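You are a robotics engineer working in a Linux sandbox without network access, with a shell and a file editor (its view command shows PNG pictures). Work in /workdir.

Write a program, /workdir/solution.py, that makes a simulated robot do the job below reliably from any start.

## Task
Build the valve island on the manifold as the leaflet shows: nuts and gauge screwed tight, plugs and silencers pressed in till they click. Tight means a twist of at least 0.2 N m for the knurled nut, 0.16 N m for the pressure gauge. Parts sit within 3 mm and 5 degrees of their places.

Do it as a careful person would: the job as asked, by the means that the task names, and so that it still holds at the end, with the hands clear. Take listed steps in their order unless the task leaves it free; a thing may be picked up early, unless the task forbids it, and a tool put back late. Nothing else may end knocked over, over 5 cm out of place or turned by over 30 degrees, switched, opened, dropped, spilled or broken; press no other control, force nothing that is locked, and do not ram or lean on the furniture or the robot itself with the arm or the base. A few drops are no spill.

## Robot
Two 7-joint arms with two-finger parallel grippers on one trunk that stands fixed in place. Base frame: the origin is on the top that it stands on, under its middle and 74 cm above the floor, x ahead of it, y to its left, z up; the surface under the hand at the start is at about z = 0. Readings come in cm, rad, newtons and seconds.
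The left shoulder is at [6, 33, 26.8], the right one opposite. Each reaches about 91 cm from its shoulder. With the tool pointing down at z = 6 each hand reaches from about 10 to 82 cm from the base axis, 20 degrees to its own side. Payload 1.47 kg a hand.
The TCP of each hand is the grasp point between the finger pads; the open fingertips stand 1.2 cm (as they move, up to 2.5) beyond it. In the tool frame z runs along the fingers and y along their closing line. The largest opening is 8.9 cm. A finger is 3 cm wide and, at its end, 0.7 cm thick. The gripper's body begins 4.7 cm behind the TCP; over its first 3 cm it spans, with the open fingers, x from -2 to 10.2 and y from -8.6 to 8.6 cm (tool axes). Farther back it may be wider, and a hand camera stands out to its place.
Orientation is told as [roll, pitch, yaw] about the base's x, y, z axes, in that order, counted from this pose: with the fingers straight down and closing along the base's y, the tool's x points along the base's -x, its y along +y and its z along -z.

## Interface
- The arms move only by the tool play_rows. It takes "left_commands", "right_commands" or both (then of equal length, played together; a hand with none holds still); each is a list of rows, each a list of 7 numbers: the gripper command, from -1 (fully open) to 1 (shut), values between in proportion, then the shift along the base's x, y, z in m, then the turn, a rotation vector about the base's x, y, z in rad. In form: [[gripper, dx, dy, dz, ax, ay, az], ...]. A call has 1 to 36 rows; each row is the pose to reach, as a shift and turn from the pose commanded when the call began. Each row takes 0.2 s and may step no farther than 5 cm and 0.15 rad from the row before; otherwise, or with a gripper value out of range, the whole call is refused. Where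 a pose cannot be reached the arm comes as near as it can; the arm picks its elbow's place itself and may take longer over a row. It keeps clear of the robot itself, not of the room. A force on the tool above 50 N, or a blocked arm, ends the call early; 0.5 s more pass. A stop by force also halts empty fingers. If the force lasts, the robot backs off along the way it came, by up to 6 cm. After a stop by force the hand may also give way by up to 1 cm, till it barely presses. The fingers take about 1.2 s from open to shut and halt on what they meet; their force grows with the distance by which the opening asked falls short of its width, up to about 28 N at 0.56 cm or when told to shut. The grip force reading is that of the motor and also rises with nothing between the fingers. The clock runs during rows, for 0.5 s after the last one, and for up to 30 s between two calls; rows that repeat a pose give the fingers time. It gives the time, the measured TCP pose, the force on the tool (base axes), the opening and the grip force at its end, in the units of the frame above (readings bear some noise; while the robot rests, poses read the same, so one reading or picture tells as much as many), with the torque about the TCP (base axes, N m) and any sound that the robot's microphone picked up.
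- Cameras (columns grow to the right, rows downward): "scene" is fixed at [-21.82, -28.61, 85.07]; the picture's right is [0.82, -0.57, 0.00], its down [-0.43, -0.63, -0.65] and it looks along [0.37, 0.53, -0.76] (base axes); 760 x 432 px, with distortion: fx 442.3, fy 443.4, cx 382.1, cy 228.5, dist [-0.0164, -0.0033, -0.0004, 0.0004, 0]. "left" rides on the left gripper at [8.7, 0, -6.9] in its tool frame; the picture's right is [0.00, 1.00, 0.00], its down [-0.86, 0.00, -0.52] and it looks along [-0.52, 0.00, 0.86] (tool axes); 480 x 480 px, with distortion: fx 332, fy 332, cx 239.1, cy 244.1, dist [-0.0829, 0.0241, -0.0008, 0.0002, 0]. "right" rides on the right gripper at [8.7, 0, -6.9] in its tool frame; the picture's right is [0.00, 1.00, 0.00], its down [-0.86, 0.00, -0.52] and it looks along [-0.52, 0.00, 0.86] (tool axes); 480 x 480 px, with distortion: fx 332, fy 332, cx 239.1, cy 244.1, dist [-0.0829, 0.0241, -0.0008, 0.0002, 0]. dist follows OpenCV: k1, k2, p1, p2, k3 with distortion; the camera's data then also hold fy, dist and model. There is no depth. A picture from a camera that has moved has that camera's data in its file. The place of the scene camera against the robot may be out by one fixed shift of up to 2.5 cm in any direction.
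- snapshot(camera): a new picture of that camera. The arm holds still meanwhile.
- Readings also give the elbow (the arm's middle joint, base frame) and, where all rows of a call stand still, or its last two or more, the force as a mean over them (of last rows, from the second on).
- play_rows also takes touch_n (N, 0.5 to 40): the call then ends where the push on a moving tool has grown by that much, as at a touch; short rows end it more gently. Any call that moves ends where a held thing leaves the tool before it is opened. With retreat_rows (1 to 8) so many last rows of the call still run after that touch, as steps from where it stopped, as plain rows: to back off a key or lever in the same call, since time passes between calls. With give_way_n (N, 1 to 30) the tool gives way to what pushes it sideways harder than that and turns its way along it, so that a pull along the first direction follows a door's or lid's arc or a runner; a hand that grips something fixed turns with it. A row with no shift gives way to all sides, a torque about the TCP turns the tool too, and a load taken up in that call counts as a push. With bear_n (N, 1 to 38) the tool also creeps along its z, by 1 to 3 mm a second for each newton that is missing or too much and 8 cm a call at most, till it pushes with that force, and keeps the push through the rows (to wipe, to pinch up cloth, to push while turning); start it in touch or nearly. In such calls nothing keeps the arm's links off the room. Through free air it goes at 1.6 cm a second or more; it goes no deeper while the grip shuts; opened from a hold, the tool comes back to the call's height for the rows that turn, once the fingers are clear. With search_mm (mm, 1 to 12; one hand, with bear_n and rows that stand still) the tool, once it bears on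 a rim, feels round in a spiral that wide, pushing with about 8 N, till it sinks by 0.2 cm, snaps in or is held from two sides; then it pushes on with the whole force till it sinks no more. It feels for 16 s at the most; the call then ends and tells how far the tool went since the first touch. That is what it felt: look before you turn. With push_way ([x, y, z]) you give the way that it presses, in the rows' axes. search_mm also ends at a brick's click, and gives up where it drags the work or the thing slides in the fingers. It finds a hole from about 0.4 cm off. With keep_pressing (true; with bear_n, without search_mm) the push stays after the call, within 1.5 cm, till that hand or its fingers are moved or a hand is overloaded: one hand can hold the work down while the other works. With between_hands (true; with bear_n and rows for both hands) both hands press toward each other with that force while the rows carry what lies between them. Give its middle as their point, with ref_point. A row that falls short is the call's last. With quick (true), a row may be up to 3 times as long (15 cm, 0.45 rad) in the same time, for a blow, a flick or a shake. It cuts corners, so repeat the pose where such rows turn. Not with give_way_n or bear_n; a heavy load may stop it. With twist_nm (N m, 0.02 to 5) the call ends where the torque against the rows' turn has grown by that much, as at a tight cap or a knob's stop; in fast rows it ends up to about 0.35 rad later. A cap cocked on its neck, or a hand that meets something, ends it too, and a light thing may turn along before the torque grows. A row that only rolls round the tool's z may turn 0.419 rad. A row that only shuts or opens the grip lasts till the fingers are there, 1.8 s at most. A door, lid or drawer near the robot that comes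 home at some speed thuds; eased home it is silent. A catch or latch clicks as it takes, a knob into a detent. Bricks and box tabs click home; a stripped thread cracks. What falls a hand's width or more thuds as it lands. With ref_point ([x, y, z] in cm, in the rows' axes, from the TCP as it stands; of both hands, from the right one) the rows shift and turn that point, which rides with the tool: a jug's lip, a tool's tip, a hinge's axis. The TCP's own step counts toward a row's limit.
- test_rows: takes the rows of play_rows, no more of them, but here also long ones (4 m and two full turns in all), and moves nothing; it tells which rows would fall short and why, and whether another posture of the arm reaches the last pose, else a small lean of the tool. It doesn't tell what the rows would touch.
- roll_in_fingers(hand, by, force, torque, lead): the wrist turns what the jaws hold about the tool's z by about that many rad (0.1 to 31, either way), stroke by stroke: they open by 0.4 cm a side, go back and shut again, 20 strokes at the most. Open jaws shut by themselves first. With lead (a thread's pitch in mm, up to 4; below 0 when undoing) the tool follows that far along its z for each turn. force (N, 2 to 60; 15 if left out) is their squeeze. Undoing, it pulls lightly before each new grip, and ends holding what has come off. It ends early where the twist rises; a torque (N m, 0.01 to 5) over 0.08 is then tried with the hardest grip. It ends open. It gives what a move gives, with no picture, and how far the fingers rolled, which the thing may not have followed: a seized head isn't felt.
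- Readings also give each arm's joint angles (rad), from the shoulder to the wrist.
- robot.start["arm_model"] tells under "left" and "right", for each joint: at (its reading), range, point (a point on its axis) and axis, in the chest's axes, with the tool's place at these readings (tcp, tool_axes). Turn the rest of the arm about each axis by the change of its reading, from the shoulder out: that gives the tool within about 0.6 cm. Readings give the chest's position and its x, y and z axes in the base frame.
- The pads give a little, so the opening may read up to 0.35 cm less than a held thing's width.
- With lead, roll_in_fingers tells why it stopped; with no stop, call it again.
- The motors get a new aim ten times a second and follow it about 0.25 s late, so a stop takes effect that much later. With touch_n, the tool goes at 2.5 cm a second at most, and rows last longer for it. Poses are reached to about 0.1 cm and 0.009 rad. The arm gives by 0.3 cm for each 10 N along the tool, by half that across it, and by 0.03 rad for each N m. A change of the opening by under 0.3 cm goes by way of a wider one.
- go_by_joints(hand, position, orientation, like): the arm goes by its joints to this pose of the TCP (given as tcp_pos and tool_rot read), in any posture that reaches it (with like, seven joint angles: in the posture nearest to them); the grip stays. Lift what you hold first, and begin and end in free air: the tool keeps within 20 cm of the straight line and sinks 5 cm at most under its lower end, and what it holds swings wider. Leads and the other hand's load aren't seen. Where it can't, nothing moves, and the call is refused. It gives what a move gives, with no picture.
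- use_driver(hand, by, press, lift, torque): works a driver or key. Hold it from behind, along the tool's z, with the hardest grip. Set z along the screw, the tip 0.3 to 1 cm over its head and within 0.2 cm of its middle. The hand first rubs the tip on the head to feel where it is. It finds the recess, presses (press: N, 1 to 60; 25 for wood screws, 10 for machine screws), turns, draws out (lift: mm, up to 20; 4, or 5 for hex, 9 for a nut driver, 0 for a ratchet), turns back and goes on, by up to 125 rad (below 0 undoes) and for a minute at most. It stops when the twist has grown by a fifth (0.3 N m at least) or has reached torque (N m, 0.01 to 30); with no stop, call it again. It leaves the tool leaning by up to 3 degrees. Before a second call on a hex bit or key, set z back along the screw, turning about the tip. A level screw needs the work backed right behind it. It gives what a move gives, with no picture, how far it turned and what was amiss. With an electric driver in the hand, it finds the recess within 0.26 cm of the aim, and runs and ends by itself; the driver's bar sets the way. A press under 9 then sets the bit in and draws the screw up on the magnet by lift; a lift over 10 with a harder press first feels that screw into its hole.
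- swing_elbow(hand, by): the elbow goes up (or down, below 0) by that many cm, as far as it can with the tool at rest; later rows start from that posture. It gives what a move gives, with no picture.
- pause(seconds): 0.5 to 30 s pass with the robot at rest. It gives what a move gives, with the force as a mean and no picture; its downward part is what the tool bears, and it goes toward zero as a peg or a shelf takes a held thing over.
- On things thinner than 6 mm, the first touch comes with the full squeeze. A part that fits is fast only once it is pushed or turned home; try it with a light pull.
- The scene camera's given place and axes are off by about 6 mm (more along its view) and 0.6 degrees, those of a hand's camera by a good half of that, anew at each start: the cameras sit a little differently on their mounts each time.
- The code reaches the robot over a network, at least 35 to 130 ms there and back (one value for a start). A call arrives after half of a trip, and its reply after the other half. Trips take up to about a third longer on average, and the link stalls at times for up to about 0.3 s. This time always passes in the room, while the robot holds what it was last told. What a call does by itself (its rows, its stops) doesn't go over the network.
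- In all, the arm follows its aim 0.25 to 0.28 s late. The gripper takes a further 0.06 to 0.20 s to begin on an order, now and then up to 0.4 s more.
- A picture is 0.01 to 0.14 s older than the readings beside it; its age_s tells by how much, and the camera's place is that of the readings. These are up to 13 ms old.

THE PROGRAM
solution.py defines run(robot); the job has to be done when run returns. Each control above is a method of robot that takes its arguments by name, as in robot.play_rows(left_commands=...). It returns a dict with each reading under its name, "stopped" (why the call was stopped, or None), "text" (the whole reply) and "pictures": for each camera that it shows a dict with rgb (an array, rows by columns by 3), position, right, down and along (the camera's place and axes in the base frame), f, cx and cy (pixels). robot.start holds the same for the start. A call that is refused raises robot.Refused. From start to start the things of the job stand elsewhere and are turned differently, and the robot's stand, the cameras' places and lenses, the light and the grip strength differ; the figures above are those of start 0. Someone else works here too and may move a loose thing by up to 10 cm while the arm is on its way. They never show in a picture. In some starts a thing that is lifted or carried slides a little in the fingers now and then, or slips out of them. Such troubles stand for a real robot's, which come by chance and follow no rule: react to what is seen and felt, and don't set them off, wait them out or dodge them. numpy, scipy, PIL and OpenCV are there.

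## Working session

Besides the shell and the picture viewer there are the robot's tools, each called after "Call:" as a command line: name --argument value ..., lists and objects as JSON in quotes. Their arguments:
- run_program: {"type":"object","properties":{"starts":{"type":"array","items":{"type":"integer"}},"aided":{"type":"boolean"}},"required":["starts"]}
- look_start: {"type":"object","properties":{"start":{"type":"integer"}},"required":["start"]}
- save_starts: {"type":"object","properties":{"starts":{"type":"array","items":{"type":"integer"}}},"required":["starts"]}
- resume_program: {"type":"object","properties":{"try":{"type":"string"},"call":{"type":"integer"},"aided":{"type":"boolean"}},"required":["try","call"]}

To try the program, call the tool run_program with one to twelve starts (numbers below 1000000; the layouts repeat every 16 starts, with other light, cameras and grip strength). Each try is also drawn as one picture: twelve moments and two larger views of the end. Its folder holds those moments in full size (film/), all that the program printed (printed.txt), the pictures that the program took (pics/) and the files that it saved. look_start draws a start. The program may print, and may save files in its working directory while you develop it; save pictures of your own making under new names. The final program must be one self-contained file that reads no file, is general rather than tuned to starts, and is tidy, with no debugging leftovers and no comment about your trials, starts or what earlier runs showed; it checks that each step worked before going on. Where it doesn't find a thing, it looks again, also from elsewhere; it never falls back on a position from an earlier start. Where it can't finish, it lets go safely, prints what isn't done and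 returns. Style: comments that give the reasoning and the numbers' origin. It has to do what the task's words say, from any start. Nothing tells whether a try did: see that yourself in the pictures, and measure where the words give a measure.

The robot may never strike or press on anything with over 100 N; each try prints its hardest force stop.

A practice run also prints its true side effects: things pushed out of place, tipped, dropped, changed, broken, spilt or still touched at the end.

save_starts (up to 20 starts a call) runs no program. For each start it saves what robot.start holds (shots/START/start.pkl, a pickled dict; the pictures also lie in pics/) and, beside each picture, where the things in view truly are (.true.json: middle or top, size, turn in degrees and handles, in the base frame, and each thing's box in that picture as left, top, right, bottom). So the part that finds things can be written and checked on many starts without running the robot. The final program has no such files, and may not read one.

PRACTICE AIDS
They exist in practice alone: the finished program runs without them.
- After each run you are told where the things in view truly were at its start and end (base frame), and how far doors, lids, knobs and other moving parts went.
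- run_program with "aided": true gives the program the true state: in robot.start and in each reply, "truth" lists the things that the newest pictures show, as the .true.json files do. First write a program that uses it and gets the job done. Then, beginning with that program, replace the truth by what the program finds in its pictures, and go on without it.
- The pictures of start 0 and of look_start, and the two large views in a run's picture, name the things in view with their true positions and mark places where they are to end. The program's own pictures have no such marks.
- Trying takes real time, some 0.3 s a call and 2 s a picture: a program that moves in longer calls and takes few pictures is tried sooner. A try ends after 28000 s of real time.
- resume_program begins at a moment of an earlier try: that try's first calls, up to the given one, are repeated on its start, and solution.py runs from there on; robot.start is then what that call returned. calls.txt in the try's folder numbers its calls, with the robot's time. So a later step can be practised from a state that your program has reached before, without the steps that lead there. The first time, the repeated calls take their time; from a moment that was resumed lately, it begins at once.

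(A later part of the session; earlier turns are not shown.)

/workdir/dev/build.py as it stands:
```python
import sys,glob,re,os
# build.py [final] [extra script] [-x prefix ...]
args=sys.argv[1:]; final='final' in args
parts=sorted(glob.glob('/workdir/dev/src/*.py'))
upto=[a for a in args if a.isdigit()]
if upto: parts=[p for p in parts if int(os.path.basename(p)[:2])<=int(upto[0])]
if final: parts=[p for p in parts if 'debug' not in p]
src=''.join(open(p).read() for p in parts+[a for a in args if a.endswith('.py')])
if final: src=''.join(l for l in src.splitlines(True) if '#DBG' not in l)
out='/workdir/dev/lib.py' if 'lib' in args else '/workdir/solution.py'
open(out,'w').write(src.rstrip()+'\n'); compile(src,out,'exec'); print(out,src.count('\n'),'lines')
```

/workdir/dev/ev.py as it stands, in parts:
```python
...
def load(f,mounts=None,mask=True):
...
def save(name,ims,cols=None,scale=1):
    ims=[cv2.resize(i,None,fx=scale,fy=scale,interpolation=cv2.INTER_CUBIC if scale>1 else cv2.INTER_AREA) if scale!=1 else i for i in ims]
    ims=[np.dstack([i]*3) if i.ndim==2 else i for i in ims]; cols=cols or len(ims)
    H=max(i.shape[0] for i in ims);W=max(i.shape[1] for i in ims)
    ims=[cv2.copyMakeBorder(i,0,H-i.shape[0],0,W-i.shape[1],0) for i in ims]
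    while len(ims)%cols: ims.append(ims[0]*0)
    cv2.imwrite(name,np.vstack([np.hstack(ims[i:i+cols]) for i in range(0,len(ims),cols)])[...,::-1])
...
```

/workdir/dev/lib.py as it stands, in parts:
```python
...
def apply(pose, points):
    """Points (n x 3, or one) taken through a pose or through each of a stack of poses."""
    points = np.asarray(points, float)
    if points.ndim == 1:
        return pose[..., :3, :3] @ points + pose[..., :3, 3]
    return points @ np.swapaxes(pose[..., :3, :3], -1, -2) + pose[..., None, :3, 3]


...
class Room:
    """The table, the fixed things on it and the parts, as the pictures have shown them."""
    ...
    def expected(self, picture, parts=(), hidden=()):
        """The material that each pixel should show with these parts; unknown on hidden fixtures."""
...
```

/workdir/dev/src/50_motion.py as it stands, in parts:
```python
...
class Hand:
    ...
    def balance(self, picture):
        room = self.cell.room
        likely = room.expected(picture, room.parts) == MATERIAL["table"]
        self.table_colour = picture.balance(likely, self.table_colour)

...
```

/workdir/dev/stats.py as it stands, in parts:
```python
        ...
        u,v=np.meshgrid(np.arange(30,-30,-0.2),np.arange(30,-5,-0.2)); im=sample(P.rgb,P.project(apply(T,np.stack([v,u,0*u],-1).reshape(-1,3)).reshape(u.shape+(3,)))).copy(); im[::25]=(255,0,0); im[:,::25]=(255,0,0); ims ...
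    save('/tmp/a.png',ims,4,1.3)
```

Call:
run_program --starts '[36,37,38,39,40,41,42,43]' --aided true

```text
start 36: the program ran to its end; ended at 150 s after 98 calls; force stops 0; side effects: none; picture: runs/017_start36/film.png
truly, at the start (base frame, cm): blue lift valve middle [46.9, 29.2, 1.8], turned -170.0 degrees; black coil middle [36.4, -3.0, 1.4], turned -148.0 degrees; gold stroke valve middle [12.4, -6.5, 1.8], turned 120.0 degrees; black coil middle [24.8, 5.1, 1.4], turned -84.0 degrees; gold stroke valve middle [14.4, 7.0, 1.8], turned 87.0 degrees; black coil middle [55.0, 10.8, 1.4], turned 140.0 degrees; blue lift valve middle [2.0, 11.9, 1.8], turned 94.0 degrees; black coil middle [32.4, 28.7, 1.4], turned -133.0 degrees; knurled nut middle [24.3, -47.5, 2.8], turned -100.0 degrees; grey plug middle [13.3, -45.4, 1.6], turned 25.0 degrees; knurled nut middle [28.7, -50.2, 2.8], turned -100.0 degrees; grey plug middle [14.3, -50.8, 1.6], turned -117.0 degrees; knurled nut middle [24.3, -60.2, 2.8], turned -70.0 degrees; grey plug middle [42.8, -50.5, 1.6], turned -172.0 degrees; knurled nut middle [23.4, -54.7, 2.8], turned -76.0 degrees; grey plug middle [31.2, -41.5, 1.6], turned 83.0 degrees
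truly, at the end (base frame, cm): blue lift valve middle [46.9, 29.2, 1.8], turned -170.0 degrees; black coil middle [36.4, -3.0, 1.4], turned -148.0 degrees; gold stroke valve middle [12.4, -6.5, 1.8], turned 120.0 degrees; black coil middle [24.8, 5.1, 1.4], turned -84.0 degrees; gold stroke valve middle [14.4, 7.0, 1.8], turned 87.0 degrees; black coil middle [55.0, 10.8, 1.4], turned 140.0 degrees; blue lift valve middle [2.0, 11.9, 1.8], turned 94.0 degrees; black coil middle [32.4, 28.7, 1.4], turned -133.0 degrees; knurled nut middle [24.3, -47.5, 2.8], turned -100.0 degrees; grey plug middle [13.3, -45.4, 1.6], turned 25.0 degrees; knurled nut middle [28.7, -50.2, 2.8], turned -100.0 degrees; grey plug middle [14.3, -50.8, 1.6], turned -117.0 degrees; knurled nut middle [24.3, -60.2, 2.8], turned -70.0 degrees; grey plug middle [42.8, -50.5, 1.6], turned -172.0 degrees; knurled nut middle [23.4, -54.7, 2.8], turned -76.0 degrees; grey plug middle [31.2, -41.5, 1.6], turned 83.0 degrees

start 37: the program ran to its end; ended at 155 s after 96 calls; force stops 0; side effects: none; picture: runs/017_start37/film.png
truly, at the start (base frame, cm): blue lift valve middle [40.2, 52.2, 1.8], turned -54.0 degrees; black coil middle [41.3, 40.9, 1.4], turned -14.0 degrees; gold stroke valve middle [11.4, 54.3, 1.8], turned -127.0 degrees; black coil middle [42.6, 26.0, 1.4], turned 62.0 degrees; gold stroke valve middle [62.6, 46.9, 1.8], turned -180.0 degrees; black coil middle [50.4, 64.1, 1.4], turned -58.0 degrees; blue lift valve middle [28.3, 70.1, 1.8], turned 153.0 degrees; black coil middle [19.3, 42.8, 1.4], turned 176.0 degrees; knurled nut middle [37.7, -2.2, 2.8], turned -91.0 degrees; grey plug middle [17.8, 30.2, 1.6], turned 49.0 degrees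; knurled nut middle [36.6, -6.7, 2.8], turned -94.0 degrees; grey plug middle [28.4, -24.6, 1.6], turned -103.0 degrees; knurled nut middle [31.9, -6.2, 2.8], turned -109.0 degrees; grey plug middle [46.9, -20.4, 1.6], turned -119.0 degrees; knurled nut middle [35.6, -15.8, 2.8], turned -97.0 degrees; grey plug middle [22.5, -16.6, 1.1], turned -112.0 degrees
truly, at the end (base frame, cm): blue lift valve middle [40.2, 52.2, 1.8], turned -54.0 degrees; black coil middle [41.3, 40.9, 1.4], turned -14.0 degrees; gold stroke valve middle [11.4, 54.3, 1.8], turned -127.0 degrees; black coil middle [42.6, 26.0, 1.4], turned 62.0 degrees; gold stroke valve middle [62.6, 46.9, 1.8], turned -180.0 degrees; black coil middle [50.4, 64.1, 1.4], turned -58.0 degrees; blue lift valve middle [28.3, 70.1, 1.8], turned 153.0 degrees; black coil middle [19.3, 42.8, 1.4], turned 176.0 degrees; knurled nut middle [37.7, -2.2, 2.8], turned -91.0 degrees; grey plug middle [17.8, 30.2, 1.6], turned 49.0 degrees; knurled nut middle [36.6, -6.7, 2.8], turned -94.0 degrees; grey plug middle [28.4, -24.6, 1.6], turned -103.0 degrees; knurled nut middle [31.9, -6.2, 2.8], turned -109.0 degrees; grey plug middle [46.9, -20.4, 1.6], turned -119.0 degrees; knurled nut middle [35.6, -15.8, 2.8], turned -97.0 degrees; grey plug middle [22.5, -16.6, 1.1], turned -112.0 degrees

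start 38: the program ran to its end; ended at 123 s after 79 calls; force stops 0; side effects: none; picture: runs/017_start38/film.png
truly, at the start (base frame, cm): blue lift valve middle [34.3, 36.5, 1.8], turned 76.0 degrees; black coil middle [31.5, 13.2, 1.4], turned 1.0 degrees; gold stroke valve middle [15.1, -4.1, 1.8], turned 14.0 degrees; black coil middle [41.6, 2.6, 1.4], turned 174.0 degrees; gold stroke valve middle [6.5, 18.2, 1.8], turned -173.0 degrees; black coil middle [18.1, 14.3, 1.4], turned 48.0 degrees; blue lift valve middle [8.9, 6.8, 1.8], turned -170.0 degrees; black coil middle [56.1, 4.3, 1.4], turned -112.0 degrees; knurled nut middle [24.2, -37.1, 2.8], turned -93.0 degrees; grey plug middle [12.6, -14.4, 1.6], turned -96.0 degrees; knurled nut middle [33.8, -42.8, 2.8], turned -81.0 degrees; grey plug middle [33.3, -27.3, 1.6], turned -86.0 degrees; knurled nut middle [30.4, -48.2, 2.8], turned -99.0 degrees; grey plug middle [42.2, -49.2, 1.6], turned 65.0 degrees; knurled nut middle [27.8, -42.6, 2.8], turned -93.0 degrees; grey plug middle [42.2, -41.6, 1.1], turned 106.0 degrees
truly, at the end (base frame, cm): blue lift valve middle [34.3, 36.5, 1.8], turned 76.0 degrees; black coil middle [31.5, 13.2, 1.4], turned 1.0 degrees; gold stroke valve middle [15.1, -4.1, 1.8], turned 14.0 degrees; black coil middle [41.6, 2.6, 1.4], turned 174.0 degrees; gold stroke valve middle [6.5, 18.2, 1.8], turned -173.0 degrees; black coil middle [18.1, 14.3, 1.4], turned 48.0 degrees; blue lift valve middle [8.9, 6.8, 1.8], turned -170.0 degrees; black coil middle [56.1, 4.3, 1.4], turned -112.0 degrees; knurled nut middle [24.2, -37.1, 2.8], turned -93.0 degrees; grey plug middle [12.6, -14.4, 1.6], turned -96.0 degrees; knurled nut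 middle [33.8, -42.8, 2.8], turned -81.0 degrees; grey plug middle [33.3, -27.3, 1.6], turned -86.0 degrees; knurled nut middle [30.4, -48.2, 2.8], turned -99.0 degrees; grey plug middle [42.2, -49.2, 1.6], turned 65.0 degrees; knurled nut middle [27.8, -42.6, 2.8], turned -93.0 degrees; grey plug middle [42.2, -41.6, 1.1], turned 106.0 degrees

start 39: the program ran to its end; ended at 160 s after 99 calls; force stops 0; side effects: none; picture: runs/017_start39/film.png
truly, at the start (base frame, cm): blue lift valve middle [41.5, -7.0, 1.8], turned -66.0 degrees; black coil middle [39.1, 3.7, 1.4], turned -85.0 degrees; gold stroke valve middle [27.2, 21.2, 1.8], turned 27.0 degrees; black coil middle [21.0, 37.0, 1.4], turned -55.0 degrees; gold stroke valve middle [8.6, 7.9, 1.8], turned 122.0 degrees; black coil middle [42.0, 14.2, 1.4], turned 16.0 degrees; blue lift valve middle [11.6, 16.9, 1.8], turned -55.0 degrees; black coil middle [40.4, 27.7, 1.4], turned -1.0 degrees; knurled nut middle [24.2, -35.7, 2.8], turned -87.0 degrees; grey plug middle [42.5, -50.4, 1.6], turned -84.0 degrees; knurled nut middle [24.2, -46.8, 2.8], turned -91.0 degrees; grey plug middle [32.8, -58.7, 1.8], turned 171.0 degrees; knurled nut middle [29.5, -43.7, 2.8], turned -116.0 degrees; knurled nut middle [35.8, -49.1, 2.8], turned -58.0 degrees; grey plug middle [33.9, -27.5, 1.6], turned -63.0 degrees; white silencer middle [31.3, -32.1, 2.3], turned -150.0 degrees
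truly, at the end (base frame, cm): blue lift valve middle [41.5, -7.0, 1.8], turned -66.0 degrees; black coil middle [39.1, 3.7, 1.4], turned -85.0 degrees; gold stroke valve middle [27.2, 21.2, 1.8], turned 27.0 degrees; black coil middle [21.0, 37.0, 1.4], turned -55.0 degrees; gold stroke valve middle [8.6, 7.9, 1.8], turned 122.0 degrees; black coil middle [42.0, 14.2, 1.4], turned 16.0 degrees; blue lift valve middle [11.6, 16.9, 1.8], turned -55.0 degrees; black coil middle [40.4, 27.7, 1.4], turned -1.0 degrees; knurled nut middle [24.2, -35.7, 2.8], turned -87.0 degrees; grey plug middle [42.5, -50.4, 1.6], turned -84.0 degrees; knurled nut middle [24.2, -46.8, 2.8], turned -91.0 degrees; grey plug middle [32.8, -58.7, 1.8], turned 171.0 degrees; knurled nut middle [29.5, -43.7, 2.8], turned -116.0 degrees; grey plug middle [15.1, -49.0, 1.6], turned 130.0 degrees; knurled nut middle [30.4, -48.3, 2.8], turned -56.0 degrees; grey plug middle [33.9, -27.5, 1.6], turned -63.0 degrees

start 40: the program ran to its end; ended at 124 s after 87 calls; force stops 0; side effects: none; picture: runs/017_start40/film.png
truly, at the start (base frame, cm): blue lift valve middle [43.7, 30.2, 1.8], turned -35.0 degrees; black coil middle [8.1, -8.7, 1.4], turned 76.0 degrees; gold stroke valve middle [38.4, -12.6, 1.8], turned -146.0 degrees; black coil middle [32.3, 12.2, 1.4], turned 85.0 degrees; gold stroke valve middle [35.8, 37.4, 1.8], turned -13.0 degrees; black coil middle [14.7, 7.3, 1.4], turned 31.0 degrees; blue lift valve middle [36.6, 1.9, 1.8], turned -15.0 degrees; black coil middle [11.7, 24.3, 1.4], turned -59.0 degrees; knurled nut middle [31.9, -42.0, 2.8], turned -94.0 degrees; grey plug middle [33.1, -28.2, 1.6], turned -98.0 degrees; knurled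 nut middle [33.6, -47.4, 2.8], turned -105.0 degrees; grey plug middle [45.8, -58.3, 1.6], turned 99.0 degrees; knurled nut middle [26.1, -47.6, 2.8], turned -102.0 degrees; grey plug middle [15.7, -44.1, 1.6], turned 140.0 degrees; knurled nut middle [26.5, -52.6, 2.8], turned -111.0 degrees; grey plug middle [18.3, -60.7, 1.6], turned -126.0 degrees
truly, at the end (base frame, cm): blue lift valve middle [43.7, 30.2, 1.8], turned -35.0 degrees; black coil middle [8.1, -8.7, 1.4], turned 76.0 degrees; gold stroke valve middle [38.4, -12.6, 1.8], turned -146.0 degrees; black coil middle [32.3, 12.2, 1.4], turned 85.0 degrees; gold stroke valve middle [35.8, 37.4, 1.8], turned -13.0 degrees; black coil middle [14.7, 7.3, 1.4], turned 31.0 degrees; blue lift valve middle [36.6, 1.9, 1.8], turned -15.0 degrees; black coil middle [11.7, 24.3, 1.4], turned -59.0 degrees; knurled nut middle [31.9, -42.0, 2.8], turned -94.0 degrees; grey plug middle [33.1, -28.2, 1.6], turned -98.0 degrees; knurled nut middle [33.6, -47.4, 2.8], turned -105.0 degrees; grey plug middle [45.8, -58.3, 1.6], turned 99.0 degrees; knurled nut middle [26.1, -47.6, 2.8], turned -102.0 degrees; grey plug middle [15.7, -44.1, 1.6], turned 140.0 degrees; knurled nut middle [26.5, -52.6, 2.8], turned -111.0 degrees; grey plug middle [18.3, -60.7, 1.6], turned -126.0 degrees

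start 41: the program ran to its end; ended at 108 s after 77 calls; force stops 0; side effects: none; picture: runs/017_start41/film.png
truly, at the start (base frame, cm): blue lift valve middle [36.4, -1.2, 1.8], turned 120.0 degrees; black coil middle [5.5, 18.3, 1.4], turned 130.0 degrees; gold stroke valve middle [45.7, 14.0, 1.8], turned -58.0 degrees; black coil middle [23.1, 14.9, 1.4], turned -21.0 degrees; gold stroke valve middle [23.6, 44.7, 1.8], turned 49.0 degrees; black coil middle [37.2, 35.1, 1.4], turned -89.0 degrees; blue lift valve middle [33.3, 13.5, 1.8], turned 67.0 degrees; black coil middle [34.8, 24.0, 1.4], turned -139.0 degrees; knurled nut middle [20.1, -36.3, 2.8], turned -96.0 degrees; grey plug middle [11.1, -52.9, 1.6], turned -168.0 degrees; knurled nut middle [28.3, -38.9, 2.8], turned -74.0 degrees; grey plug middle [30.6, -23.7, 1.6], turned -141.0 degrees; knurled nut middle [19.8, -45.8, 2.8], turned -64.0 degrees; grey plug middle [10.3, -46.7, 1.6], turned 36.0 degrees; knurled nut middle [28.1, -46.5, 2.8], turned -71.0 degrees; grey plug middle [39.5, -52.6, 1.6], turned -43.0 degrees
truly, at the end (base frame, cm): blue lift valve middle [36.4, -1.2, 1.8], turned 120.0 degrees; black coil middle [5.5, 18.3, 1.4], turned 130.0 degrees; gold stroke valve middle [45.7, 14.0, 1.8], turned -58.0 degrees; black coil middle [23.1, 14.9, 1.4], turned -21.0 degrees; gold stroke valve middle [23.6, 44.7, 1.8], turned 49.0 degrees; black coil middle [37.2, 35.1, 1.4], turned -89.0 degrees; blue lift valve middle [33.3, 13.5, 1.8], turned 67.0 degrees; black coil middle [34.8, 24.0, 1.4], turned -139.0 degrees; knurled nut middle [20.1, -36.3, 2.8], turned -96.0 degrees; grey plug middle [11.1, -52.9, 1.6], turned -168.0 degrees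; knurled nut middle [28.3, -38.9, 2.8], turned -74.0 degrees; grey plug middle [30.6, -23.7, 1.6], turned -141.0 degrees; knurled nut middle [19.8, -45.8, 2.8], turned -64.0 degrees; grey plug middle [10.3, -46.7, 1.6], turned 36.0 degrees; knurled nut middle [28.1, -46.5, 2.8], turned -71.0 degrees; grey plug middle [39.5, -52.6, 1.6], turned -43.0 degrees

start 42: the program ran to its end; ended at 149 s after 92 calls; force stops 0; side effects: none; picture: runs/017_start42/film.png
truly, at the start (base frame, cm): blue lift valve middle [20.0, 32.1, 1.8], turned 85.0 degrees; black coil middle [6.7, 9.2, 1.4], turned 101.0 degrees; gold stroke valve middle [44.3, 55.3, 1.8], turned 67.0 degrees; black coil middle [24.8, 60.5, 1.4], turned 2.0 degrees; gold stroke valve middle [7.4, 53.1, 1.8], turned 152.0 degrees; black coil middle [39.6, 42.8, 1.4], turned 76.0 degrees; blue lift valve middle [10.5, 24.5, 1.8], turned -76.0 degrees; black coil middle [30.8, 36.3, 1.4], turned 173.0 degrees; knurled nut middle [29.6, -22.0, 2.8], turned -88.0 degrees; grey plug middle [9.0, -19.4, 1.8], turned 94.0 degrees; knurled nut middle [21.0, -22.3, 2.8], turned -87.0 degrees; grey plug middle [9.0, -8.7, 1.6], turned 93.0 degrees; knurled nut middle [21.5, -30.5, 2.8], turned -54.0 degrees; grey plug middle [40.1, -29.5, 1.6], turned 135.0 degrees; knurled nut middle [26.1, -35.5, 2.8], turned -79.0 degrees; white silencer middle [33.3, -10.0, 2.3], turned 33.0 degrees
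truly, at the end (base frame, cm): black coil middle [6.7, 9.2, 1.4], turned 101.0 degrees; gold stroke valve middle [44.3, 55.3, 1.8], turned 67.0 degrees; black coil middle [24.8, 60.5, 1.4], turned 2.0 degrees; gold stroke valve middle [7.4, 53.1, 1.8], turned 152.0 degrees; black coil middle [39.6, 42.8, 1.4], turned 76.0 degrees; blue lift valve middle [10.5, 24.5, 1.8], turned -76.0 degrees; black coil middle [30.8, 36.3, 1.4], turned 173.0 degrees; knurled nut middle [29.6, -22.0, 2.8], turned -88.0 degrees; grey plug middle [9.0, -19.4, 1.8], turned 94.0 degrees; knurled nut middle [21.0, -22.3, 2.8], turned -87.0 degrees; grey plug middle [9.0, -8.7, 1.6], turned 93.0 degrees; knurled nut middle [21.5, -30.5, 2.8], turned -54.0 degrees; grey plug middle [40.1, -29.5, 1.6], turned 135.0 degrees; knurled nut middle [26.1, -35.5, 2.8], turned -79.0 degrees; grey plug middle [30.6, -45.8, 1.6], turned 36.0 degrees; white silencer middle [33.3, -10.0, 2.3], turned 33.0 degrees

start 43: the program ran to its end; ended at 130 s after 81 calls; force stops 0; side effects: none; picture: runs/017_start43/film.png
truly, at the start (base frame, cm): blue lift valve middle [36.3, 17.7, 1.8], turned -169.0 degrees; black coil middle [27.5, 11.5, 1.4], turned 68.0 degrees; gold stroke valve middle [38.7, -5.1, 1.8], turned -127.0 degrees; black coil middle [40.2, -15.6, 1.4], turned 79.0 degrees; gold stroke valve middle [13.9, 23.1, 1.8], turned -139.0 degrees; black coil middle [49.9, 21.7, 1.4], turned 64.0 degrees; blue lift valve middle [34.4, 30.1, 1.8], turned -124.0 degrees; black coil middle [15.8, 13.3, 1.4], turned 30.0 degrees; knurled nut middle [35.7, -44.4, 2.8], turned -94.0 degrees; grey plug middle [14.0, -17.6, 1.6], turned -12.0 degrees; knurled nut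 middle [29.0, -46.8, 2.8], turned -69.0 degrees; grey plug middle [43.0, -50.1, 1.6], turned 84.0 degrees; knurled nut middle [32.4, -52.5, 2.8], turned -81.0 degrees; grey plug middle [45.9, -57.2, 1.6], turned 121.0 degrees; knurled nut middle [24.3, -57.1, 2.8], turned -105.0 degrees; white silencer middle [42.9, -39.1, 2.3], turned -125.0 degrees
truly, at the end (base frame, cm): blue lift valve middle [36.3, 17.7, 1.8], turned -169.0 degrees; black coil middle [27.5, 11.5, 1.4], turned 68.0 degrees; gold stroke valve middle [38.7, -5.1, 1.8], turned -127.0 degrees; black coil middle [40.2, -15.6, 1.4], turned 79.0 degrees; gold stroke valve middle [13.9, 23.1, 1.8], turned -139.0 degrees; black coil middle [49.9, 21.7, 1.4], turned 64.0 degrees; blue lift valve middle [34.4, 30.1, 1.8], turned -124.0 degrees; black coil middle [15.8, 13.3, 1.4], turned 30.0 degrees; knurled nut middle [35.7, -44.4, 2.8], turned -94.0 degrees; grey plug middle [14.0, -17.6, 1.6], turned -12.0 degrees; knurled nut middle [29.0, -46.8, 2.8], turned -69.0 degrees; grey plug middle [43.0, -50.1, 1.6], turned 84.0 degrees; knurled nut middle [32.4, -52.5, 2.8], turned -81.0 degrees; grey plug middle [45.9, -57.2, 1.6], turned 121.0 degrees; knurled nut middle [24.3, -57.1, 2.8], turned -105.0 degrees; grey plug middle [16.9, -49.7, 1.6], turned -21.0 degrees
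```

```bash
cd /workdir; for d in runs/017_*; do echo $d $(ls $d/p*.pkl | wc -l) $(grep -c "no view" $d/log.txt) $(grep -c Traceback $d/log.txt); done; grep -h "calibrated" runs/01[67]_*/log.txt | awk 'NR%2==0' | cut -c1-170; cat /tmp/t7.py; cat dev/pm.py
```

```text
runs/017_start36 40 0 0
runs/017_start37 38 0 0
runs/017_start38 32 1 0
runs/017_start39 37 1 0
runs/017_start40 35 0 0
runs/017_start41 30 1 0
runs/017_start42 35 1 0
runs/017_start43 32 0 0
  60.9 calibrated 10 of 10 [ 26. -11.  -0.] yaw -0.1 tilt 0.0 misfit 0.11 [array([ 8.75,  0.23, -7.03]), array([ 8.83,  0.24, -7.53])]
  58.0 calibrated 8 of 8 [30.99 24.02 -0.  ] yaw -0.1 tilt 0.0 misfit 0.13 [array([ 8.83,  0.09, -7.16]), array([ 8.6 , -0.1 , -6.73])]
  58.3 calibrated 8 of 8 [31.   23.99 -0.  ] yaw -0.1 tilt 0.0 misfit 0.09 [array([ 8.74,  0.02, -7.52]), array([ 8.81,  0.17, -7.53])]
  35.9 calibrated 6 of 6 [ 25.94 -20.94  -0.  ] yaw 0.1 tilt 0.0 misfit 0.09 [array([ 8.95,  0.84, -6.79]), array([ 7.75,  0.39, -5.84])]
  83.4 calibrated 16 of 16 [ 26. -21.  -0.] yaw -0.0 tilt 0.0 misfit 0.16 [array([ 8.66,  0.43, -6.74]), array([ 7.63,  0.09, -6.1 ])]
  57.6 calibrated 8 of 8 [21. 24. -0.] yaw 0.1 tilt 0.0 misfit 0.13 [array([ 8.52,  0.44, -5.4 ]), array([ 8.53, -0.12, -7.1 ])]
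  29.8 calibrated 6 of 6 [ 26.05 -20.97  -0.  ] yaw 0.0 tilt 0.0 misfit 0.09 [array([ 8.11, -0.38, -6.3 ]), array([ 8.5 ,  0.13, -7.59])]
  76.8 calibrated 16 of 16 [ 26.02 -21.    -0.  ] yaw 0.0 tilt 0.0 misfit 0.23 [array([ 8.36, -0.47, -6.3 ]), array([ 8.66,  0.04, -7.44])]
  48.5 calibrated 9 of 9 [ 26. -21.  -0.] yaw -0.1 tilt 0.0 misfit 0.11 [array([ 8.33, -0.27, -7.01]), array([ 8.37, -0.09, -6.95])]
  56.9 calibrated 8 of 8 [31.   23.99 -0.  ] yaw -0.2 tilt 0.0 misfit 0.13 [array([ 8.92,  0.05, -7.09]), array([ 8.29, -0.39, -6.65])]
  34.7 calibrated 6 of 6 [ 25.94 -21.03  -0.  ] yaw 0.2 tilt 0.0 misfit 0.13 [array([ 9.39,  0.5 , -7.35]), array([ 8.69, -0.68, -7.47])]
  87.0 calibrated 16 of 16 [ 26.   -21.02  -0.  ] yaw 0.1 tilt 0.0 misfit 0.12 [array([ 9.26,  0.07, -7.32]), array([ 8.72, -0.04, -6.89])]
  59.6 calibrated 8 of 8 [31. 24. -0.] yaw -0.0 tilt 0.0 misfit 0.13 [array([ 9.08,  0.  , -6.93]), array([ 8.64, -0.15, -6.94])]
  53.8 calibrated 10 of 10 [ 26.01 -10.99  -0.  ] yaw -0.0 tilt 0.0 misfit 0.10 [array([ 8.67,  0.39, -7.4 ]), array([ 8.39,  0.01, -6.91])]
  65.9 calibrated 10 of 10 [ 26.   -10.99  -0.  ] yaw 0.0 tilt 0.0 misfit 0.15 [array([ 8.73,  0.29, -6.86]), array([ 8.49, -0.04, -7.04])]
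  55.2 calibrated 10 of 10 [ 26.01 -15.99  -0.  ] yaw 0.1 tilt 0.0 misfit 0.16 [array([ 8.36,  0.14, -7.27]), array([ 8.68,  0.09, -6.84])]
  51.2 calibrated 9 of 10 [ 21.   -10.99  -0.  ] yaw -0.1 tilt 0.0 misfit 0.12 [array([ 8.62,  0.22, -7.19]), array([ 8.67,  0.02, -6.71])]
  63.1 calibrated 10 of 10 [20.99  3.98 -0.  ] yaw -0.0 tilt 0.0 misfit 0.13 [array([ 8.85, -0.01, -7.24]), array([ 8.87, -0.1 , -7.13])]
  55.7 calibrated 10 of 10 [ 26. -16.  -0.] yaw -0.0 tilt 0.0 misfit 0.13 [array([ 8.29,  0.04, -7.04]), array([ 8.3 , -0.12, -6.88])]
import sys; sys.path.insert(0,'/workdir/dev')
from ev import *
cal=pickle.load(open('/tmp/cal15.pkl','rb'))
for k in (16,17,18,19,20,22,23,24,25,26):
    Ps=[load(f,cal[k][1]) for f in sorted(glob.glob('/workdir/runs/015_start%d/p*over.pkl'%k))]; t=time.time()
    R=Room(-46.5); last={}
    for i in (1,0,2,3,4,5):
        P=Ps[i]; last[P.hand]=P.balance(R.expected(P)==0,last.get(P.hand)); R.map_table(P)
    R.manifold=m=cal[k][0]
    R.plate=find_fixture(PLATE_SHAPE,np.arange(0,math.pi,0.13),[Evidence(P,R.expected(P)) for P in Ps])
    R.leaflet=find_fixture(LEAFLET_SHAPE,np.arange(-0.8,0.81,0.1),[Evidence(P,R.expected(P)) for P in Ps])
    t1=time.time(); log('start',k)
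    for P in Ps: P.balance(R.expected(P,R.parts)==0,last[P.hand]); R.observe(P)
    print(k,'%.1f %.1fs'%(t1-t,time.time()-t1),'table',R.low-m[:2,3],R.high-m[:2,3],len(R.parts),compare(R.parts,all_truth(Ps)))
import sys,cv2,numpy as np,pickle
# usage: pm.py out cols scale crop(x0,y0,x1,y1 or -) files...
out,cols,sc,crop=sys.argv[1],int(sys.argv[2]),float(sys.argv[3]),sys.argv[4]
ims=[]
for f in sys.argv[5:]:
    if f.endswith('.pkl'):
        d=pickle.load(open(f,'rb')); im=(cv2.imdecode(d['pic']['rgb'],1) if 'pic' in d else list(d['pictures'].values())[0]['rgb'])[...,::-1].copy()
    else: im=cv2.imread(f)
    if crop!='-':
        a,b,c,e=map(int,crop.split(',')); im=im[b:e,a:c]
    im=cv2.resize(im,None,fx=sc,fy=sc,interpolation=cv2.INTER_CUBIC if sc>1 else cv2.INTER_AREA)
    cv2.putText(im,'/'.join(f.split('/')[-2:])[4:-4],(3,14),0,0.5,(0,255,255),1)
    ims.append(im)
H=max(i.shape[0] for i in ims);W=max(i.shape[1] for i in ims)
ims=[cv2.copyMakeBorder(i,0,H-i.shape[0],0,W-i.shape[1],0) for i in ims]
while len(ims)%cols: ims.append(ims[0]*0)
cv2.imwrite(out,np.vstack([np.hstack(ims[i:i+cols]) for i in range(0,len(ims),cols)]))
```

```bash
cd /workdir && grep -h "no view" runs/017_*/log.txt | cut -c1-200; grep -H -E "^ *[0-9.]+ (plate|leaflet) None" runs/01[67]_*/log.txt | cut -c1-100; cat >> dev/ev.py <<'EOF'
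DIRS=sorted(glob.glob('/workdir/runs/01[67]_start*'))
def room_of(d):
    R=Room(-46.5); R.manifold,R.plate,R.leaflet,R.low,R.high,R.right_limit,mounts=pickle.load(open(d+'/room.pkl','rb')); return R,mounts
def pics_of(d,pat='p*.pkl'):
    R,mounts=room_of(d); last={}; out=[]
    for f in sorted(glob.glob(d+'/p*.pkl')):
        import fnmatch
        want=any(fnmatch.fnmatch(os.path.basename(f),p) for p in pat.split(','))
        if not want and (len(last)==2 or 'over' not in f): continue
        P=load(f,mounts); last[P.hand]=P.balance(R.expected(P)==0,last.get(P.hand))
        if want: out.append(P)
    return R,out
def aim_of(P,d=18): return apply(P.pose,(0,0,d))
EOF
python dev/build.py lib; cat > /tmp/u1.py <<'EOF'
import sys; sys.path.insert(0,'/workdir/dev')
from ev import *
name=sys.argv[1]; ims=[]
for d in DIRS:
    R,Ps=pics_of(d,'p*_%s.pkl,p*_%s2.pkl'%(name,name))
    for P in Ps[:int(sys.argv[2])]:
        c=P.centre.astype(int); h=int(sys.argv[3]); im=cv2.resize(P.rgb[c[1]-h:c[1]+h,c[0]-h:c[0]+h],(240,240),interpolation=cv2.INTER_CUBIC)
        cv2.putText(im,d[-2:]+os.path.basename(P.f)[:4],(2,12),0,0.42,(255,255,0),1); ims.append(im)
save('/tmp/a.png',ims[:30],6)
EOF
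rm -f /tmp/a.png; python /tmp/u1.py nut 2 60
```

```text
  74.0 no view other [  1.34 -26.55   2.5 ] the right arm can't get there
  96.7 no view nut [ 24.2 -35.7   2.8] the right arm was refused its way: it found no way there; nothing moved
  63.3 no view nut [ 19.8 -45.8   2.8] the right arm was refused its way: it found no way there; nothing moved
  76.6 no view nut [ 21.  -22.3   2.8] the right arm was refused its way: it found no way there; nothing moved
runs/016_start31/log.txt:  23.6 plate None
runs/016_start31/log.txt:  35.9 plate None
runs/016_start33/log.txt:  18.6 plate None
runs/016_start33/log.txt:  29.8 plate None
runs/017_start36/log.txt:  22.2 plate None
runs/017_start36/log.txt:  34.7 plate None
/workdir/dev/lib.py 1501 lines
```

View /tmp/a.png

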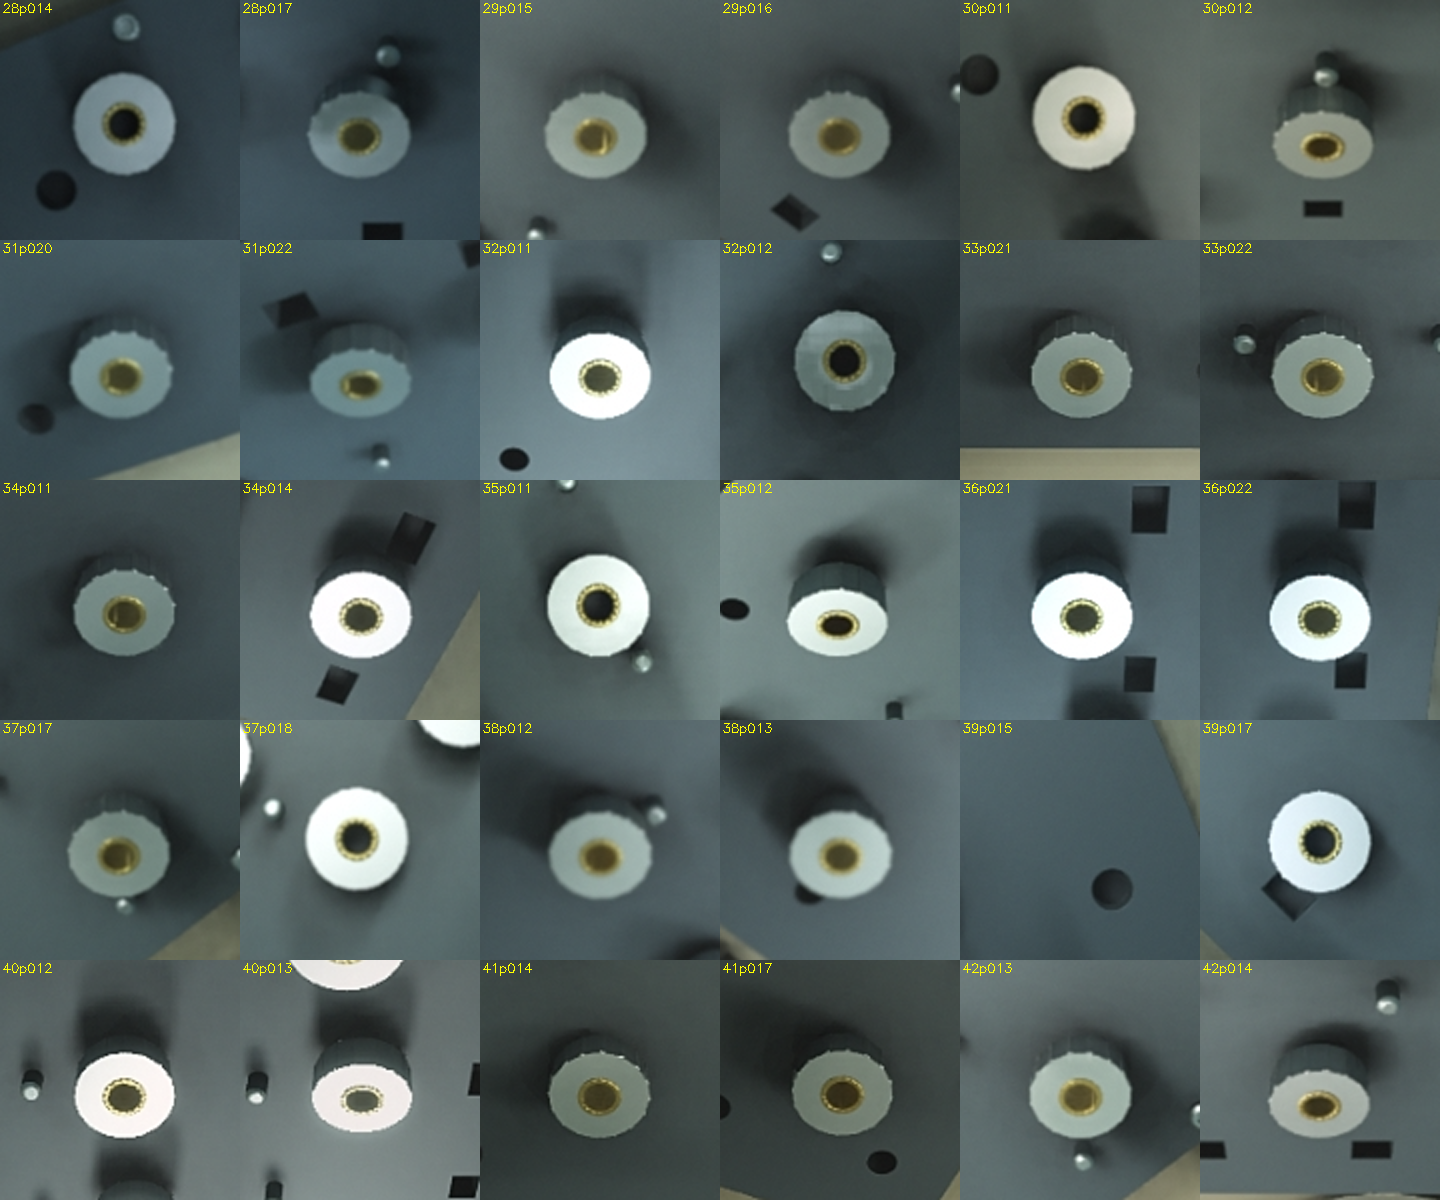

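```bash
cd /workdir && rm -f /tmp/a.png; python /tmp/u1.py gauge 2 75
```

```text
(no output)
```

View /tmp/a.png

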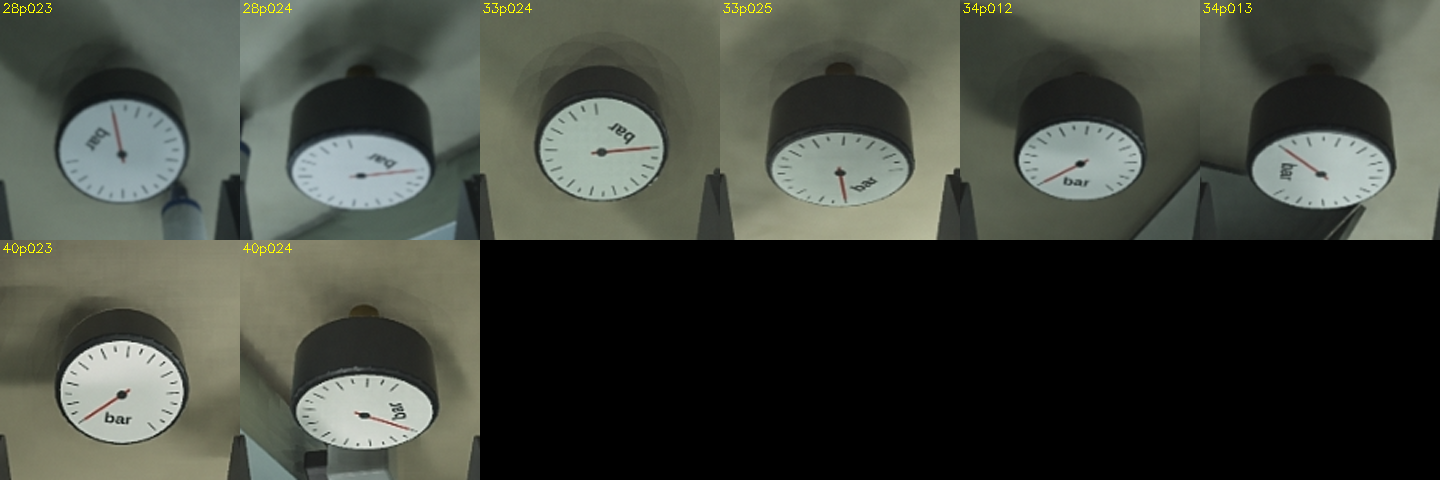

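```bash
cd /workdir && sed -i 's/save(.*$/N=int(sys.argv[4]) if len(sys.argv)>4 else 0; print(len(ims)); save("\/tmp\/a.png",[cv2.resize(i,(170,170),interpolation=cv2.INTER_AREA) for i in ims[N:N+63]],9)/' /tmp/u1.py; rm -f /tmp/a.png; python /tmp/u1.py other 12 75
```

```text
80
```

View /tmp/a.png

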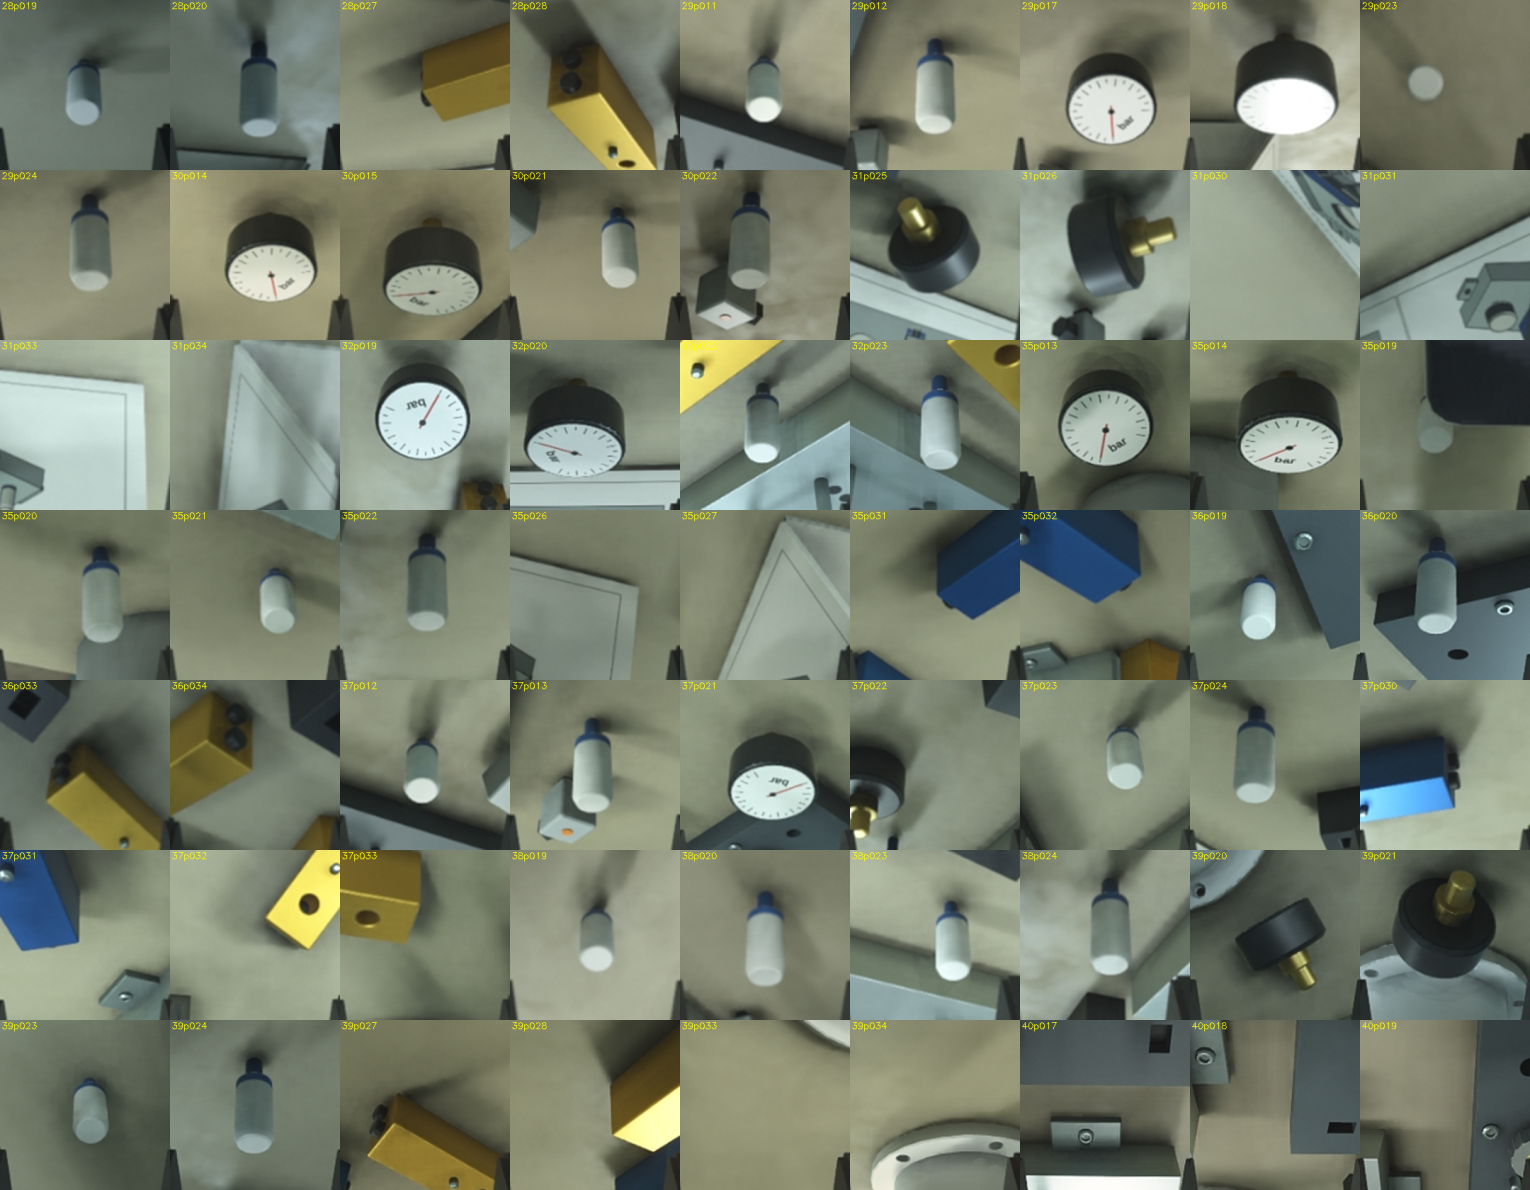

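```bash
cd /workdir && rm -f /tmp/a.png; python dev/pm.py /tmp/a.png 3 1 - runs/017_start37/p02[12]*.pkl runs/017_start39/p02[01]*.pkl runs/016_start31/p02[56]*.pkl; grep -B3 -A3 "picture 22" runs/017_start37/log.txt | cut -c1-200; tail -12 runs/017_start37/printed.txt | cut -c1-600; ls runs/017_start37 | grep -v "^p0"
```

```text
  97.7      l go dq 0.02 [46.12, 6.09, 10.68] err [-0.07  0.01  0.01] F [0.1, -0.1, 0.8] Tz -0.02 op 5.01 0.10 q3,7 0.02 1.08  
  97.7    picture 21 left other
 101.1      l go dq 0.03 [45.28, 2.93, 9.18] err [0.03 0.04 0.03] F [-0.3, -0.3, -0.5] Tz 0.01 op 5.01 0.00 q3,7 0.03 -0.36  
 101.1    picture 22 left other2
 103.7      l go dq 0.08 [43.29, 17.18, 11.01] err [ 0.03 -0.05  0.01] F [1.3, -1.0, 0.2] Tz 0.02 op 5.01 0.10 q3,7 -0.07 -0.39  
 103.7    picture 23 left other
 106.5      l go dq 0.02 [41.93, 16.11, 9.15] err [-0.05 -0.01  0.  ] F [-0.2, -0.4, -0.3] Tz -0.01 op 5.01 0.20 q3,7 0.02 -1.29  
calls.txt
film
film.png
log.txt
pics
printed.txt
room.pkl
solution.py
start.pkl
```

View /tmp/a.png

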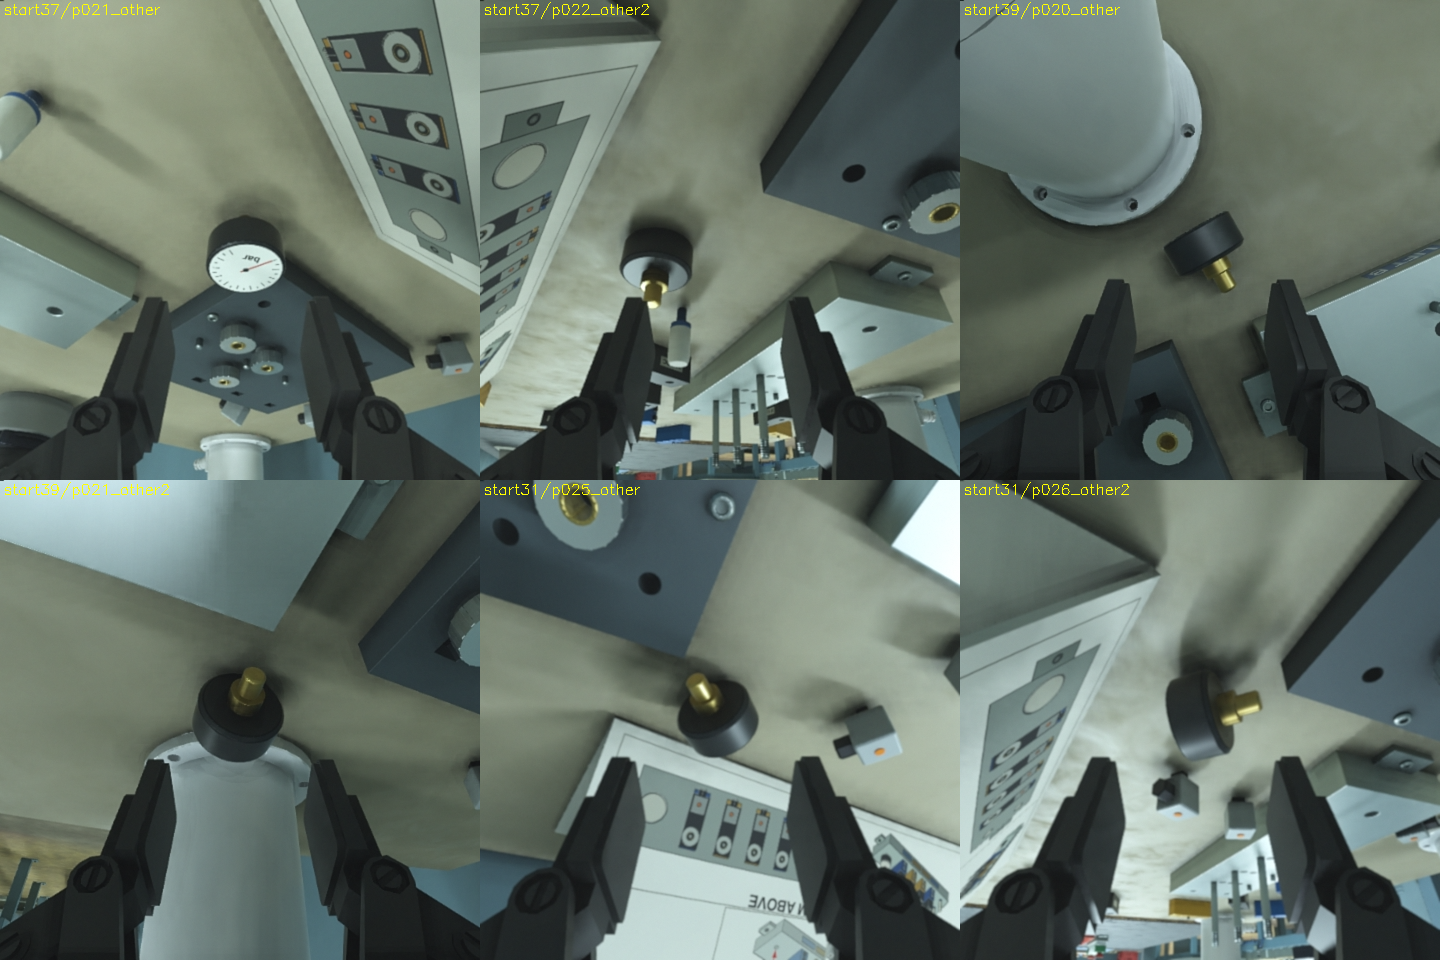

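```bash
cd /workdir; rm -f /tmp/a.png; python /tmp/u1.py coil 3 100; cp /tmp/a.png /tmp/b.png;  python /tmp/u1.py plug 6 50 
```

```text
48
71
```

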